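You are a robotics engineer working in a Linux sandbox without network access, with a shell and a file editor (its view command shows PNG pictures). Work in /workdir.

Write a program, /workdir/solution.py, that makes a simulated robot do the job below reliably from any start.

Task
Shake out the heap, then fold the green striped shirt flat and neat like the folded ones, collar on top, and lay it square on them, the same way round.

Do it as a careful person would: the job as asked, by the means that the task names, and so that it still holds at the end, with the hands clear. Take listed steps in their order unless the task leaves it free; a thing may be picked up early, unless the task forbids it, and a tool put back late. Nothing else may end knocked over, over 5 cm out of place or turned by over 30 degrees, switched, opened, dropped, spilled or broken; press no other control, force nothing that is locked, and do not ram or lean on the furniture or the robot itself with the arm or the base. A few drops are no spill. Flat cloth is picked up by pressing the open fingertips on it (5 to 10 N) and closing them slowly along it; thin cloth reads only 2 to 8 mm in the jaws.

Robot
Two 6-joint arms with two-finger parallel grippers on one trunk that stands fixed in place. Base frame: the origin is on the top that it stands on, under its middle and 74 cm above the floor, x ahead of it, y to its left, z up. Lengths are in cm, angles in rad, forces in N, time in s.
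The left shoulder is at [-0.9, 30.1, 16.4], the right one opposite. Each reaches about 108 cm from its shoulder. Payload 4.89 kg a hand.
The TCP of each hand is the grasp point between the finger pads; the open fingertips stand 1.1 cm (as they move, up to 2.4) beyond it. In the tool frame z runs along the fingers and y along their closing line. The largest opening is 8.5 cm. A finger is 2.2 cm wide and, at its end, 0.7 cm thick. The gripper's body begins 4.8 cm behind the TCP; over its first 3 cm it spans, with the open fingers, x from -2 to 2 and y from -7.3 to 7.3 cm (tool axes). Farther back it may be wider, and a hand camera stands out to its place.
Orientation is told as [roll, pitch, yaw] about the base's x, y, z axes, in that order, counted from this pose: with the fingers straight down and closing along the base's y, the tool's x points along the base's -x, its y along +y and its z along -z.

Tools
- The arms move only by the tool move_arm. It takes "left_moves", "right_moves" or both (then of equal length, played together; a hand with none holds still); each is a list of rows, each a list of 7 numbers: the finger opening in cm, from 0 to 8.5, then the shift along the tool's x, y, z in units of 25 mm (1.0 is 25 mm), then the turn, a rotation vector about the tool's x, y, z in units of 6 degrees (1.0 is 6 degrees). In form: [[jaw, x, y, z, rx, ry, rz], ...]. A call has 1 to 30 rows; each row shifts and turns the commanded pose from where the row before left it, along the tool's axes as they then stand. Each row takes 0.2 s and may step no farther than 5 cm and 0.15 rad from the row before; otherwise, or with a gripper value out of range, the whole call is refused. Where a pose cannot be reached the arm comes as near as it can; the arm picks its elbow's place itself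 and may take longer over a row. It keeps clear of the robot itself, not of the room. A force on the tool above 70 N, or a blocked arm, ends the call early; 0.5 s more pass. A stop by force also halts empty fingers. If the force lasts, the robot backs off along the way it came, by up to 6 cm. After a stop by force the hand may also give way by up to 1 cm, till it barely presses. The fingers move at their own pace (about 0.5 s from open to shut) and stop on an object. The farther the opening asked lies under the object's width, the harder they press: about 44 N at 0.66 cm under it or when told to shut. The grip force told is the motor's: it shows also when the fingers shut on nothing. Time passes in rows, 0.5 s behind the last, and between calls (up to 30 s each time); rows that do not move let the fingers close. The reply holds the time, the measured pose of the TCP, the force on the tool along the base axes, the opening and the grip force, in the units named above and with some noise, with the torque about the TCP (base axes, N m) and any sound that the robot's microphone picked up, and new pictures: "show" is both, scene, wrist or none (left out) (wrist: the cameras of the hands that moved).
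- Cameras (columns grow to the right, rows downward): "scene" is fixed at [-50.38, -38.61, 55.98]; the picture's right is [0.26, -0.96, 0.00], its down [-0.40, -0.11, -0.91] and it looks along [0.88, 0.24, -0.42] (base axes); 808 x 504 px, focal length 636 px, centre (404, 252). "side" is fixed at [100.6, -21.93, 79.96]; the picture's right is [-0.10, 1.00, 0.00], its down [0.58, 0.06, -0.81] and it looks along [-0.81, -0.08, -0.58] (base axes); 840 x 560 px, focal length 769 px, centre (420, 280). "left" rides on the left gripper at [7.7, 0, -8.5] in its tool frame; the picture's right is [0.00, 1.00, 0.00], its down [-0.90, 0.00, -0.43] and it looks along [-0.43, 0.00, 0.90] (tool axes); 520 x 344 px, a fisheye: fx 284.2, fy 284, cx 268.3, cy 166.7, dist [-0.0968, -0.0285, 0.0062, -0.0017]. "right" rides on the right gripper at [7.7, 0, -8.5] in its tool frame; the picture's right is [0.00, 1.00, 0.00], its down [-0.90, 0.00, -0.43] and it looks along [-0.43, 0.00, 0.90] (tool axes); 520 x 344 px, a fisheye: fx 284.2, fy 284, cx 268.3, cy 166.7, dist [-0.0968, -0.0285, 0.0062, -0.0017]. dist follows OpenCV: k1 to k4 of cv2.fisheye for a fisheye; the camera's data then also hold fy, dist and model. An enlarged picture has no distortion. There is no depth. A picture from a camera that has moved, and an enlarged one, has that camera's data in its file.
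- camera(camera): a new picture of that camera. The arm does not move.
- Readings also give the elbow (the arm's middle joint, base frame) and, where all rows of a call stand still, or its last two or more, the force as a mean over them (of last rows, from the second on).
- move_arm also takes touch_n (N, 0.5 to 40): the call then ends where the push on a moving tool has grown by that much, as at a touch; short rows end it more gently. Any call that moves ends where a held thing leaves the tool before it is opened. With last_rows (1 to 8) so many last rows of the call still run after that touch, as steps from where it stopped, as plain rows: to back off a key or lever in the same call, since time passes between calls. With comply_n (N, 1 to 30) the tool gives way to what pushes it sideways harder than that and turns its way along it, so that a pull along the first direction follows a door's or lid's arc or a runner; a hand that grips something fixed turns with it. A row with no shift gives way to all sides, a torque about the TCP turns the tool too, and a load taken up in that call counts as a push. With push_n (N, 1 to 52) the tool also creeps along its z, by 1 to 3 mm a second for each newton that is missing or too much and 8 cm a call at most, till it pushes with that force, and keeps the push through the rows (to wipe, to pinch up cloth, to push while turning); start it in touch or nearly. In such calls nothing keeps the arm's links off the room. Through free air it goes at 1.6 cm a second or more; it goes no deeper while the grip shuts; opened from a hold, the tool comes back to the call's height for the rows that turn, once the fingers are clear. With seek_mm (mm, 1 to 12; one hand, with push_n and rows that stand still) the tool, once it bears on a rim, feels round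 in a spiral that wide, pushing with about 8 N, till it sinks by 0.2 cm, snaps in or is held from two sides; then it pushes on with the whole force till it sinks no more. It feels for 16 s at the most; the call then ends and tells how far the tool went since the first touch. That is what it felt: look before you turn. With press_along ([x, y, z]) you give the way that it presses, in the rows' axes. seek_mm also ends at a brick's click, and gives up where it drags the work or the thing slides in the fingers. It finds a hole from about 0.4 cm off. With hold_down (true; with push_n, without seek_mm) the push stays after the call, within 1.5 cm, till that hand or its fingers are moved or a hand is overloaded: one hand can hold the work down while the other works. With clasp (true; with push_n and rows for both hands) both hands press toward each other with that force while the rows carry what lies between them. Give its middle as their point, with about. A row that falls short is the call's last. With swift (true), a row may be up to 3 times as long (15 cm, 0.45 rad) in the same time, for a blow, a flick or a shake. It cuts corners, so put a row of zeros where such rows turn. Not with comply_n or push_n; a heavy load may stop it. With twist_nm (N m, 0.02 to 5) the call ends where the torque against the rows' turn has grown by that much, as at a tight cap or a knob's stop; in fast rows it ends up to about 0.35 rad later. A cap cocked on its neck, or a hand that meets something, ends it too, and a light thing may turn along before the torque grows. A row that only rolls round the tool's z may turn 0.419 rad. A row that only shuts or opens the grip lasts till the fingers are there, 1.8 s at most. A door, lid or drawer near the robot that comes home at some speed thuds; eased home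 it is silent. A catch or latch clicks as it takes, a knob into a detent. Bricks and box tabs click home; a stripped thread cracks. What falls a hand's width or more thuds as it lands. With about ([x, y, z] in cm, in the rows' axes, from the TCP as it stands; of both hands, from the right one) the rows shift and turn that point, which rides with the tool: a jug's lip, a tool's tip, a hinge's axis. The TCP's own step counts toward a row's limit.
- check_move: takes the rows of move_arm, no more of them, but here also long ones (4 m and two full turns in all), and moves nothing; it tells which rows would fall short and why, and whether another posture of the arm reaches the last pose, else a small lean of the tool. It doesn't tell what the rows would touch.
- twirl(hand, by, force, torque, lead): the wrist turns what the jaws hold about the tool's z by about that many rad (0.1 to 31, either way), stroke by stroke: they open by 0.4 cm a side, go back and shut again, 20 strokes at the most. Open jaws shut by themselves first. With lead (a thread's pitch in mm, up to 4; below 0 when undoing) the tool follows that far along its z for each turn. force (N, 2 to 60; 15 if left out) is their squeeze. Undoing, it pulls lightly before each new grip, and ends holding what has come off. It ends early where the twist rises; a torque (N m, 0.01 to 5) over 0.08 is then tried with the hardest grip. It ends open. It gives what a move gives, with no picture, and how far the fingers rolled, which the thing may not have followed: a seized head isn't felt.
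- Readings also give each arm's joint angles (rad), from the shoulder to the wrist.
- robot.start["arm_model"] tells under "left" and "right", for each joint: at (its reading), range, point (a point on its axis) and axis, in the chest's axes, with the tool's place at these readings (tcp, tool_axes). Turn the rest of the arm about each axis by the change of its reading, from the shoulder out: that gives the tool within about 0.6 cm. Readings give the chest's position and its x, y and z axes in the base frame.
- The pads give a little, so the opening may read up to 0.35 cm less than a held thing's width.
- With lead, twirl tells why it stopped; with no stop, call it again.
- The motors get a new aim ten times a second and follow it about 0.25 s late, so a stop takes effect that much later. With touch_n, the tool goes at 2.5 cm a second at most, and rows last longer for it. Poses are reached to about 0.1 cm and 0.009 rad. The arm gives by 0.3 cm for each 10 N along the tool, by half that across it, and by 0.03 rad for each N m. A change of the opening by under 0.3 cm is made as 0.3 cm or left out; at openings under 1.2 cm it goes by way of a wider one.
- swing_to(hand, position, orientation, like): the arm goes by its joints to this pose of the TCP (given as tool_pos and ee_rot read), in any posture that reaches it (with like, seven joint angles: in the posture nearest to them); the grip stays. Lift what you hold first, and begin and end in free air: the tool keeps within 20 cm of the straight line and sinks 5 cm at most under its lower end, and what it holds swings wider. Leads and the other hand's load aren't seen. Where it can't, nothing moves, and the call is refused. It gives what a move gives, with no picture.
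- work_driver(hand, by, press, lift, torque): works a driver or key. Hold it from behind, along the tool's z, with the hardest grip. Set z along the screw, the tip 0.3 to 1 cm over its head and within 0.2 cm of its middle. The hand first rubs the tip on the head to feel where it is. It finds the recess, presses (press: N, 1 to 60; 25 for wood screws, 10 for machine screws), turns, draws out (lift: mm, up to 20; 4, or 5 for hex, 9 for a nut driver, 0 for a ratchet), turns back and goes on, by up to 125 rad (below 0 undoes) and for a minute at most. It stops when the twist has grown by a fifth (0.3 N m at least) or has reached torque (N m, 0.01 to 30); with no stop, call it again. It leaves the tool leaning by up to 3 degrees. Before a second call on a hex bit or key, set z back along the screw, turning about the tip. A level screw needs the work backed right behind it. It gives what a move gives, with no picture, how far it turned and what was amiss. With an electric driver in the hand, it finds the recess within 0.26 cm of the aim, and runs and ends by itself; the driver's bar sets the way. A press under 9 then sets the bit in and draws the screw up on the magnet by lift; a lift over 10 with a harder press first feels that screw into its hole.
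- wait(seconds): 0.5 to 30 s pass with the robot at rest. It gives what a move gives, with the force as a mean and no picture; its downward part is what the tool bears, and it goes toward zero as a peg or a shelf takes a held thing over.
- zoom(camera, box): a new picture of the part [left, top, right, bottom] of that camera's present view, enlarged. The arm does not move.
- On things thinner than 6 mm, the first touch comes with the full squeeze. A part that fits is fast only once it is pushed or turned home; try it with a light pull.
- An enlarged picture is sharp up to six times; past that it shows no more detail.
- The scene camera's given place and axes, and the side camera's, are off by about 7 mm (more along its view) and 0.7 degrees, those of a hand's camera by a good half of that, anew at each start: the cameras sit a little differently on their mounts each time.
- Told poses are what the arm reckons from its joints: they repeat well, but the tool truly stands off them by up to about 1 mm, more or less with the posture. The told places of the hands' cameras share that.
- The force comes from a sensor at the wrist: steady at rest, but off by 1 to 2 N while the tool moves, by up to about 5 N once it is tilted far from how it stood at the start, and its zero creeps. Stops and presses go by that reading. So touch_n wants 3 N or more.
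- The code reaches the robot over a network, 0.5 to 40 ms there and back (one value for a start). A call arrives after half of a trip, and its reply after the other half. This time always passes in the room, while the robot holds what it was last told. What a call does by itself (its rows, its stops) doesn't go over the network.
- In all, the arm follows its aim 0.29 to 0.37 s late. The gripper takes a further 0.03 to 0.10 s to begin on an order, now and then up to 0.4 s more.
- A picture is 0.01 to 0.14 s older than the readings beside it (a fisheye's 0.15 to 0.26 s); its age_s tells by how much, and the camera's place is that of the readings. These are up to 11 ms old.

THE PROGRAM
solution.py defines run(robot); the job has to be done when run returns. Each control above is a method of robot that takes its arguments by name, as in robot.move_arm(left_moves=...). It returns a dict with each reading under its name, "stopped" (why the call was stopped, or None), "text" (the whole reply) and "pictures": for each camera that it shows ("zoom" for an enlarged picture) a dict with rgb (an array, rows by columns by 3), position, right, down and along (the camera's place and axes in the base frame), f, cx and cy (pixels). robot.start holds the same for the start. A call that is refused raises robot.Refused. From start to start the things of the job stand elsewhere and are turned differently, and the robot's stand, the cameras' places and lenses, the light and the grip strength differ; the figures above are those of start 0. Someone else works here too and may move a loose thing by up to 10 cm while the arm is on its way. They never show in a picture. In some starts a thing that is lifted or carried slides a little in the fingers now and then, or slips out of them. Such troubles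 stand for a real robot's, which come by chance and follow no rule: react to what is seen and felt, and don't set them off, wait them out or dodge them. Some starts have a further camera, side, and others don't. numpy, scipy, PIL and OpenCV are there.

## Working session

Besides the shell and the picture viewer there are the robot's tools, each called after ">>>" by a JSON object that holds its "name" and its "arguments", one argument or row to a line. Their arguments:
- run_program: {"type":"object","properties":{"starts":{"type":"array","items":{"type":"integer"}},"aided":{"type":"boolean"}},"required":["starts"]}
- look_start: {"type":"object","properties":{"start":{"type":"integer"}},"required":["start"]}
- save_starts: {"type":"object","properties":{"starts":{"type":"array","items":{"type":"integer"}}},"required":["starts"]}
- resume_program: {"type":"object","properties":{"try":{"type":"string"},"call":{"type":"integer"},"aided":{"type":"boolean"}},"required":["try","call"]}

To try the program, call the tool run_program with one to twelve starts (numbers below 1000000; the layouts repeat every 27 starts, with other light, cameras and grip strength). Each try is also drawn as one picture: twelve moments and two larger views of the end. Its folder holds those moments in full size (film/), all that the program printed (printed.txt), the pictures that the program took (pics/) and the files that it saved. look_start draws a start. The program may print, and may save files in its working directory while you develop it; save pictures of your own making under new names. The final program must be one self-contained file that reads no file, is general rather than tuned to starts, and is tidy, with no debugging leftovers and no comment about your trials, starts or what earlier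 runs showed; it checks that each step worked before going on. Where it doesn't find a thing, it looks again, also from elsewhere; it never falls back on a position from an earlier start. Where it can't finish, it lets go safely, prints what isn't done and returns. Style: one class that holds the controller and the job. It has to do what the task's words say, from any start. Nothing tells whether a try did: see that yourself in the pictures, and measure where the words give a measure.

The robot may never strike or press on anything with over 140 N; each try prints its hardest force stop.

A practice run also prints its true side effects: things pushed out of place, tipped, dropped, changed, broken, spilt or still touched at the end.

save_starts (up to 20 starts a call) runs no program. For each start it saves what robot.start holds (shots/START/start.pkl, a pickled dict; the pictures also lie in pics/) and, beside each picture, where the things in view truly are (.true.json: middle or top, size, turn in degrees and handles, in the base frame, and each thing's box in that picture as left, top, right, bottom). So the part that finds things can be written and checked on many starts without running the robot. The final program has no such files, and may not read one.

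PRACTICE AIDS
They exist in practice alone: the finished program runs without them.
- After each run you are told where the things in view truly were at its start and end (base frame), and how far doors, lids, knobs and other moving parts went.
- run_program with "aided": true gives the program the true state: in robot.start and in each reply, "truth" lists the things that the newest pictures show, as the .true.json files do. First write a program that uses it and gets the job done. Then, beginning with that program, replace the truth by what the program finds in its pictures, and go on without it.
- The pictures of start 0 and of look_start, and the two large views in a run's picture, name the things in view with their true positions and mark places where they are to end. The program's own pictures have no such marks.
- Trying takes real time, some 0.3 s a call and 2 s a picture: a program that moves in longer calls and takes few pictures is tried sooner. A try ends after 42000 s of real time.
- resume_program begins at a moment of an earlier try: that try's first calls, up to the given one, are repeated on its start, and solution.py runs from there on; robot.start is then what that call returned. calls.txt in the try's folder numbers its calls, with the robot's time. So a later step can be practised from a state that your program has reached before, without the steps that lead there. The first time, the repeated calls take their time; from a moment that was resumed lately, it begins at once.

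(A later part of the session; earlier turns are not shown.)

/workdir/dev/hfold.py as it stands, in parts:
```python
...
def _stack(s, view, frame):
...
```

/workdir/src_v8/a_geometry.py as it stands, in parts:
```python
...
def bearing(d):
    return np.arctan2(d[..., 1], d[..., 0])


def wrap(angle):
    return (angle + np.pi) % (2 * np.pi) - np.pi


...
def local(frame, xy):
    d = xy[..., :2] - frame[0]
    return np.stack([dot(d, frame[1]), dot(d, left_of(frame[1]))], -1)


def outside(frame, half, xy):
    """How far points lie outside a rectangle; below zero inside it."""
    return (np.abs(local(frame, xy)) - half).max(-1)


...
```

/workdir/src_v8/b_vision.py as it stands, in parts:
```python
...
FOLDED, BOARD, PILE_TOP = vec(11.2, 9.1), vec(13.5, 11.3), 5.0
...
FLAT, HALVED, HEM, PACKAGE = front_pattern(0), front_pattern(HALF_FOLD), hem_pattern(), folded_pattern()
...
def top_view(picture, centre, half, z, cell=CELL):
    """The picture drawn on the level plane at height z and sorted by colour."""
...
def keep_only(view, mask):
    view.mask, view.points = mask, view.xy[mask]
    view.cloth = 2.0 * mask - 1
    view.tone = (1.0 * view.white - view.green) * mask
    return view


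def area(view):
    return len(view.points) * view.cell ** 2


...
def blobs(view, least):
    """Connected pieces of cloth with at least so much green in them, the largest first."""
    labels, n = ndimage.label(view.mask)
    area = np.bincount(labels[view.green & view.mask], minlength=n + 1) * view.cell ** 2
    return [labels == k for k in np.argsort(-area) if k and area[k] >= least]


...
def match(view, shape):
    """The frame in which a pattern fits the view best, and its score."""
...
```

View /tmp/e.jpg

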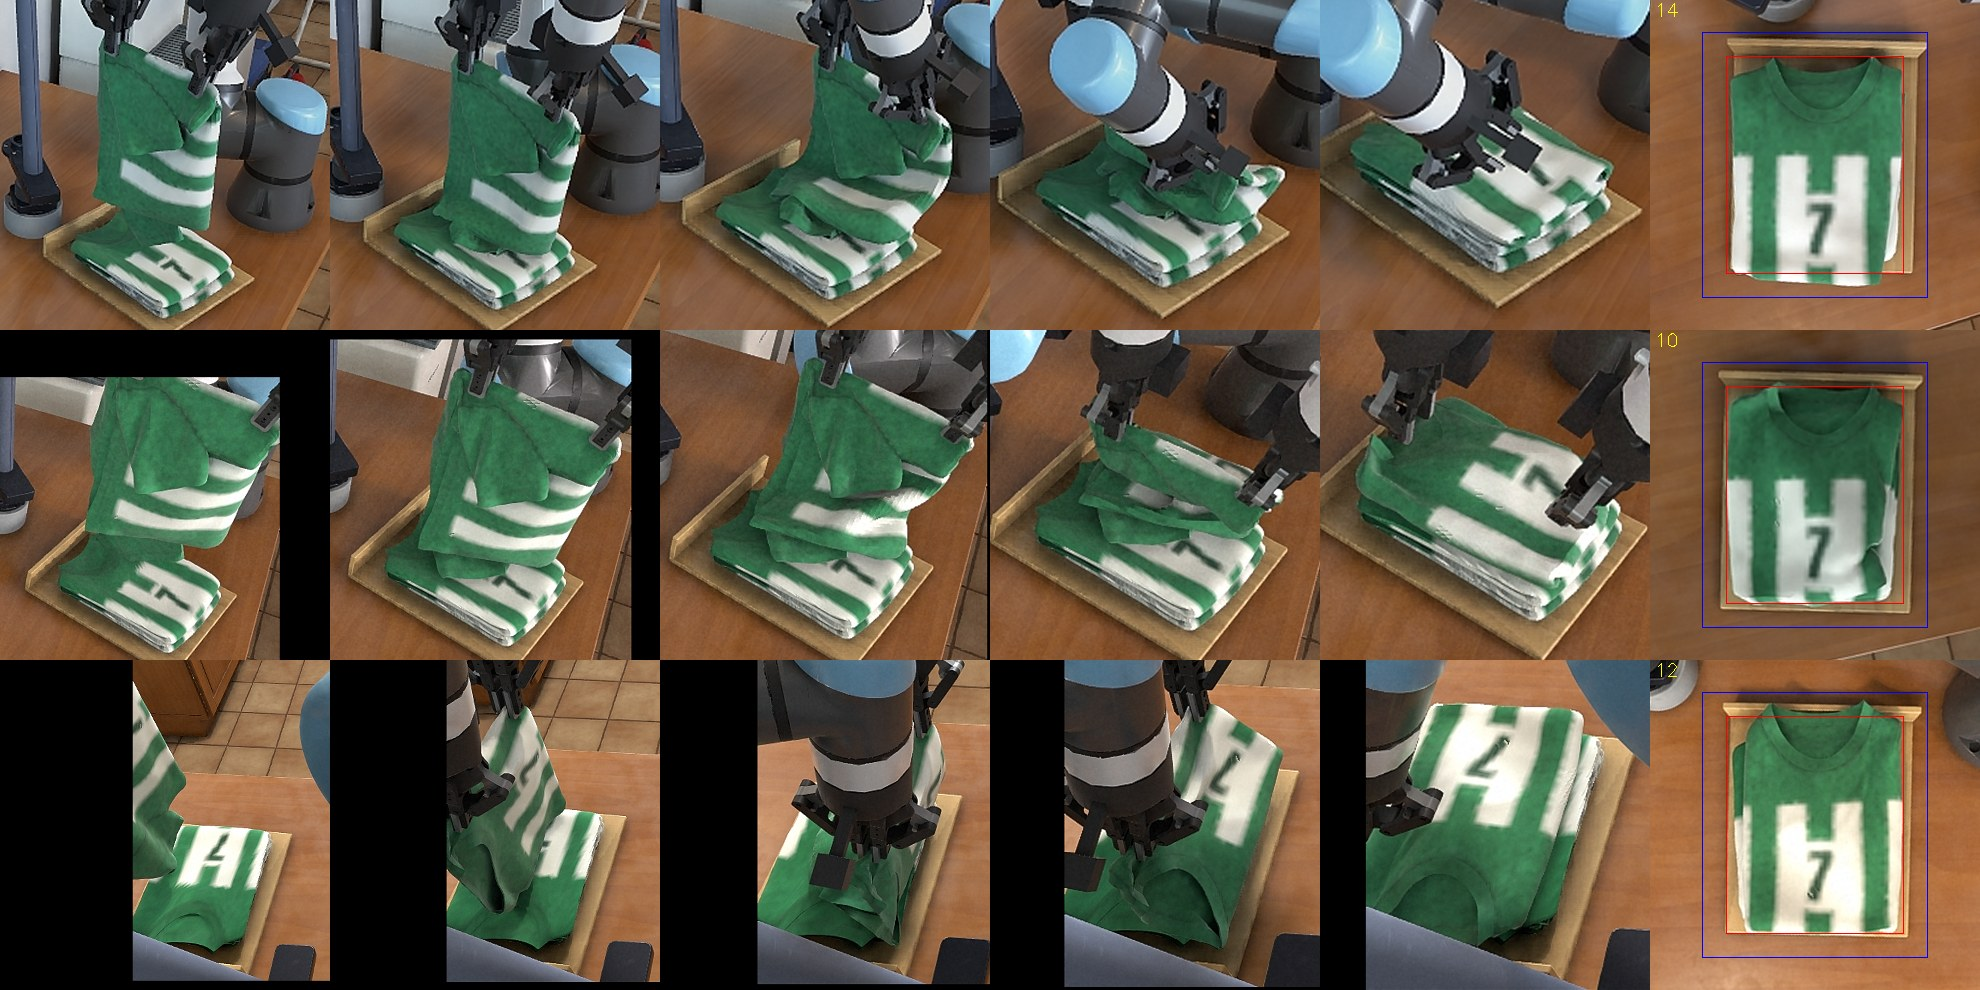

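```bash
cd /workdir; grep -h SHORT runs/*/log.txt | sed -E 's/\] t=.*//' | sed -E 's/[0-9]+/N/g' | sort | uniq -c; cat > /tmp/fin.py <<'E'
import sys,glob,pickle
exec(''.join(open(f'/workdir/src/{n}.py').read() for n in ('a_geometry','b_vision','c_tracks')))
for f in sorted(glob.glob('/workdir/runs/01[89]*/*_drape.pkl')+glob.glob('/workdir/runs/01[67]*/*_stack.pkl')+glob.glob('/workdir/runs/018*/*_pile.pkl')):
    p=pickle.load(open(f,'rb')); pile=p['pile']; z=5 if 'pile' in f else 7.3
    v=top_view(p['fish'],pile[0],24,z); keep_only(v,blobs(v,50)[0]); fr,sc=match(v,PACKAGE); uv=local(fr,v.points)
    print(f[14:],round(sc,2),local(pile,fr[0]).round(1),np.degrees(wrap(bearing(fr[1])-bearing(pile[1]))).round(1),np.percentile(uv,[.2,99.8],axis=0).T.round(1).tolist(),np.percentile(outside(pile,FOLDED,v.points),99.7).round(1),np.percentile(outside(fr,FOLDED,v.points),99.7).round(1),area(v))
E
python /tmp/fin.py
```

```text
      4 [SHORT N.N
      9 [SHORT None 
      3 [SHORT stopped in row N (left hand): the force on the tool passed its limit at N N (the readings are from after the 
      2 [SHORT stopped in row N (right hand): the arm was blocked (forearm on something outside); the commanded pose is now t 
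016_start1/07_stack.pkl 0.85 [ 1.  -1.4] -2.5 [[-12.0, 9.9], [-9.6, 12.7]] 2.1 3.4 415.4375
016_start10/07_stack.pkl 0.88 [ 0.3 -0.4] 4.4 [[-11.8, 10.0], [-9.5, 11.8]] 2.6 2.6 394.0625
016_start14/07_stack.pkl 0.86 [ 0.7 -1. ] 0.5 [[-11.7, 10.3], [-9.9, 11.1]] 1.7 1.9 401.8125
016_start15/07_stack.pkl 0.87 [ 1.6 -1. ] -2.8 [[-11.7, 9.5], [-9.9, 9.0]] 1.9 0.8 369.6875
016_start16/07_stack.pkl 0.85 [0.9 0.2] 2.3 [[-12.1, 10.2], [-9.2, 10.4]] 1.5 1.2 395.9375
016_start25/07_stack.pkl 0.85 [ 1.3 -0.9] -0.5 [[-12.1, 10.0], [-10.3, 11.0]] 2.0 1.8 409.5625
017_start10/07_stack.pkl 0.86 [-1.6  0.9] -7.4 [[-12.2, 11.6], [-9.6, 10.5]] 2.9 1.3 412.5
017_start14/07_stack.pkl 0.86 [ 0.1 -1.2] -4.4 [[-11.3, 10.3], [-10.8, 11.5]] 3.3 2.2 405.9375
017_start15/08_stack.pkl 0.67 [ 0.9 -1.2] 3.1 [[-12.5, 9.5], [-14.0, 10.9]] 6.1 4.8 445.0
017_start25/07_stack.pkl 0.89 [ 1.7 -1. ] 1.8 [[-12.3, 9.9], [-9.3, 10.4]] 0.9 1.2 384.4375
018_start10/05_pile.pkl 0.95 [-0.1 -0.1] -0.3 [[-10.8, 10.6], [-9.2, 8.8]] 0.2 0.0 360.6875
018_start10/06_drape.pkl 0.9 [ 0.7 -0.5] 1.2 [[-11.9, 10.4], [-8.4, 9.5]] 0.1 0.7 379.625
018_start12/05_pile.pkl 0.92 [-0.1 -0. ] 1.1 [[-10.8, 10.3], [-8.9, 8.6]] -0.2 -0.2 345.625
018_start12/06_drape.pkl 0.9 [ 1.  -0.5] 1.5 [[-12.2, 11.2], [-8.3, 8.7]] 0.9 1.0 380.0
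018_start14/05_pile.pkl 0.93 [0.4 0.1] 0.1 [[-10.9, 10.3], [-9.1, 8.6]] -0.2 -0.1 350.1875
018_start14/06_drape.pkl 0.92 [-0.2 -0.7] 0.7 [[-12.1, 10.7], [-8.4, 9.1]] 1.0 0.9 377.75
```

```bash
cd /workdir; grep -h SHORT runs/*/log.txt | cut -c1-330 | grep -v "SHORT None" | head; grep -rhoE "stopped in row[^\"]{0,200}" runs/*/calls.txt runs/*/printed.txt runs/*/log.txt | sed -E 's/[0-9.]+/N/g' | cut -c1-120 | sort | uniq -c | sort -rn | head; head -20 runs/018_start14/calls.txt | cut -c1-200; grep -H "SHORT None" runs/*/log.txt | cut -c1-170
```

```text
[SHORT 7.3] t=127.4 r=3850  | own [[27.3, -2.2, 5.1], [21.3, 2.8, 5.1], [11.3, 4.5, 5.5], [19.6, -9.0, 4.7]] neck [14.5, 3.3, 6.9] open 0.23 top 11.5
[SHORT 3.2] t=73.0 r=2915 l:[27.2 -3.3  6.5] w=3.04 g=1 F=[-1  1  3] r:[ 59.  -11.9   5.5] w=3.01 g=0 F=[0 0 0] stopped in row 4 (left hand): the force on the tool passed its limit at 81 N (the readings | own [[64.0, -29.0, 0.3], [54.3, -14.0, 0.2], [52.9, -5.0, 0.8], [41.9, -32.8, 0.1]] neck [33.9, -15.2, 0.2] open 0.54 top 4.4
[SHORT 7.5] t=77.0 r=2962 l:[25.7 -8.4  8.7] w=0.0 g=32 F=[ 0  0 -1] r:[ 58.1 -14.9   6.5] w=0.0 g=37 F=[0 1 0] stopped in row 3 (left hand): the held thing left the tool; the commanded pose is now the  | own [[64.0, -29.0, 0.3], [54.3, -14.0, 0.2], [52.9, -5.0, 0.8], [41.9, -32.8, 0.1]] neck [33.9, -15.2, 0.2] open 0.54 top 4.4
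[SHORT 7.6] t=61.4 r=3060 l:[ 38.6 -23.2   4.9] w=2.55 g=0 F=[ 1 -1  0] r:[ 65.7 -27.3   5.4] w=2.48 g=0 F=[2 0 0]  | own [[30.4, -38.9, 1.6], [38.1, -14.9, 1.7], [64.4, -19.3, 2.6], [57.4, -53.7, 0.1]] neck [71.1, -32.6, 0.3] open 0.78 top 4.5
[SHORT stopped in row 5 (right hand): the arm was blocked (forearm on something outside); the commanded pose is now t ] t=34 r=691 l:[ 23.2 -17.5  14.6] w=8.5 g=0 F=[ 0  0 -1] r:[ 22.3 -68.4  16.2] w=8.5 g=0 F=[-1  0  0] | own [[49.7, -51.5, 0.2], [40.0, -21.8, 1.1], [14.7, -23.2, 0.8], [22.9, -60.9, 1.9]] neck [28.6, -41.1, 0.2
[SHORT stopped in row 4 (right hand): the arm was blocked (forearm on something outside); the commanded pose is now t ] t=145 r=2095 l:[ 1.4  6.6 30.6] w=0.39 g=46 F=[-1  0  0] r:[ 9.2  0.2 30.1] w=0.39 g=47 F=[-1  1  1] | own [[7.3, 3.7, 9.0], [-3.4, 10.9, 10.9], [1.3, 6.9, 11.5], [5.7, 4.6, 12.1]] neck [0.7, 4.3, 7.6] open 0.1
[SHORT stopped in row 10 (left hand): the force on the tool passed its limit at 89 N (the readings are from after the ] t=121 r=2312 l:[42.3 -1.9 32.3] w=8.51 g=0 F=[1 0 0] r:[ 41.7 -15.2  30.2] w=8.51 g=0 F=[0 0 0] | own [[53.3, 2.8, 0.2], [45.1, 8.5, 0.2], [22.8, -17.9, 0.1], [29.8, -18.9, 0.1]] neck [20.8, -23.8, 0.7] open 0.
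[SHORT stopped in row 3 (left hand): the force on the tool passed its limit at 115 N (the readings are from after the ] t=122 r=2316 l:[42.5 -2.7 34.5] w=8.51 g=0 F=[0 0 0] r:[ 42.3 -16.1  32.2] w=8.51 g=0 F=[0 0 0] | own [[53.3, 2.8, 0.2], [45.1, 8.5, 0.2], [22.8, -17.9, 0.1], [29.8, -18.9, 0.1]] neck [20.8, -23.8, 0.7] open 0.
[SHORT stopped in row 3 (left hand): the force on the tool passed its limit at 112 N (the readings are from after the ] t=123 r=2320 l:[42.6 -3.3 36.4] w=8.51 g=0 F=[1 1 0] r:[ 42.8 -16.6  33.9] w=8.51 g=0 F=[0 0 0] | own [[53.3, 2.8, 0.2], [45.1, 8.5, 0.2], [22.8, -17.9, 0.1], [29.8, -18.9, 0.1]] neck [20.8, -23.8, 0.7] open 0.
      3 stopped in row N (left hand): the force on the tool passed its limit at N N (the readings are from after the ] t=N r=N l
      2 stopped in row N (right hand): the arm was blocked (forearm on something outside); the commanded pose is now t ] t=N r=N
      2 stopped in row N (left hand): the held thing left the tool; the commanded pose is now the  | own [[N, -N, N], [N, -N, N]
      1 stopped in row N (left hand): the force on the tool passed its limit at N N (the readings | own [[N, -N, N], [N, -N, N],
1 2.7 s move_arm
2 2.7 s camera
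3 2.8 s camera
4 6.1 s move_arm
5 6.2 s camera
6 6.2 s zoom
7 11.4 s move_arm
8 12.8 s move_arm
9 14.3 s move_arm
10 15.7 s move_arm
11 17.3 s move_arm
12 20.9 s move_arm
13 22.7 s move_arm
14 24.3 s move_arm
15 24.4 s camera
16 28.6 s move_arm
17 30.4 s move_arm
18 30.5 s camera
19 33.9 s move_arm
20 34.0 s camera
runs/012_start19/log.txt:[SHORT None ] t=93 r=1393 l:[ 29.5 -42.    4.8] w=2.49 g=0 F=[0 0 1] r:[  3.6 -14.9   4.9] w=2.49 g=0 F=[2 1 1] | own [[27.8, -39.7, 0.5], [43.8,
runs/012_start19/log.txt:[SHORT None ] t=219 r=2993 l:[ 29.  -40.6   6.1] w=2.53 g=0 F=[-1  1  0] r:[  4.  -14.7   6.6] w=2.49 g=0 F=[1 1 1] | own [[35.2, -37.3, 0.2], [4
runs/016_start15/log.txt:[SHORT None ] t=168 r=4499 l:[37.2  6.7  8.4] w=2.53 g=0 F=[ 1  0 -2] r:[29.7 13.6 11.2] w=2.53 g=0 F=[0 0 0] | own [[20.4, -3.6, 5.4], [15.3, 9.
runs/016_start15/log.txt:[SHORT None ] t=170 r=4534 l:[40.   5.4 10.9] w=8.51 g=0 F=[ 1  0 -2] r:[29.7 13.3 11.9] w=8.51 g=0 F=[0 0 0] | own [[20.4, -3.6, 5.4], [15.3, 9.
runs/017_start14/log.txt:[SHORT None ] t=148 r=3086 l:[16.   7.6 21.4] w=0.72 g=34 F=[0 0 0] r:[ 9.1 15.2 22.9] w=0.72 g=12 F=[ 1 -1  0] | own [[11.1, 1.2, 3.2], [3.6, 16
runs/017_start15/log.txt:[SHORT None ] t=112 r=2138 l:[ 26.4 -43.8   9.4] w=3.04 g=0 F=[1 0 0] r:[ 53.5 -19.1   8.8] w=2.99 g=0 F=[0 0 0] | own [[62.5, -26.5, 0.2], [48.5
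runs/017_start15/log.txt:[SHORT None ] t=116 r=2149 l:[ 27.2 -43.5  12.8] w=8.51 g=0 F=[0 0 0] r:[ 54.  -19.7  13.1] w=8.47 g=0 F=[-1  0  0] | own [[62.5, -26.5, 0.2], [4
runs/017_start15/log.txt:[SHORT None ] t=134 r=2207 l:[ 27.1 -44.2   8.6] w=3.04 g=0 F=[0 0 0] r:[ 54.1 -19.6  10.2] w=2.99 g=0 F=[0 0 0] | own [[62.5, -26.5, 0.2], [48.5
runs/018_start19/log.txt:[SHORT None ] t=38 r=556 l:[  1.7 -15.6   8.4] w=0.35 g=8 F=[0 0 1] r:[ 28.2 -45.6   6.7] w=0.29 g=19 F=[0 1 1] | own [[45.7, -25.8, 0.2], [23.7,
```

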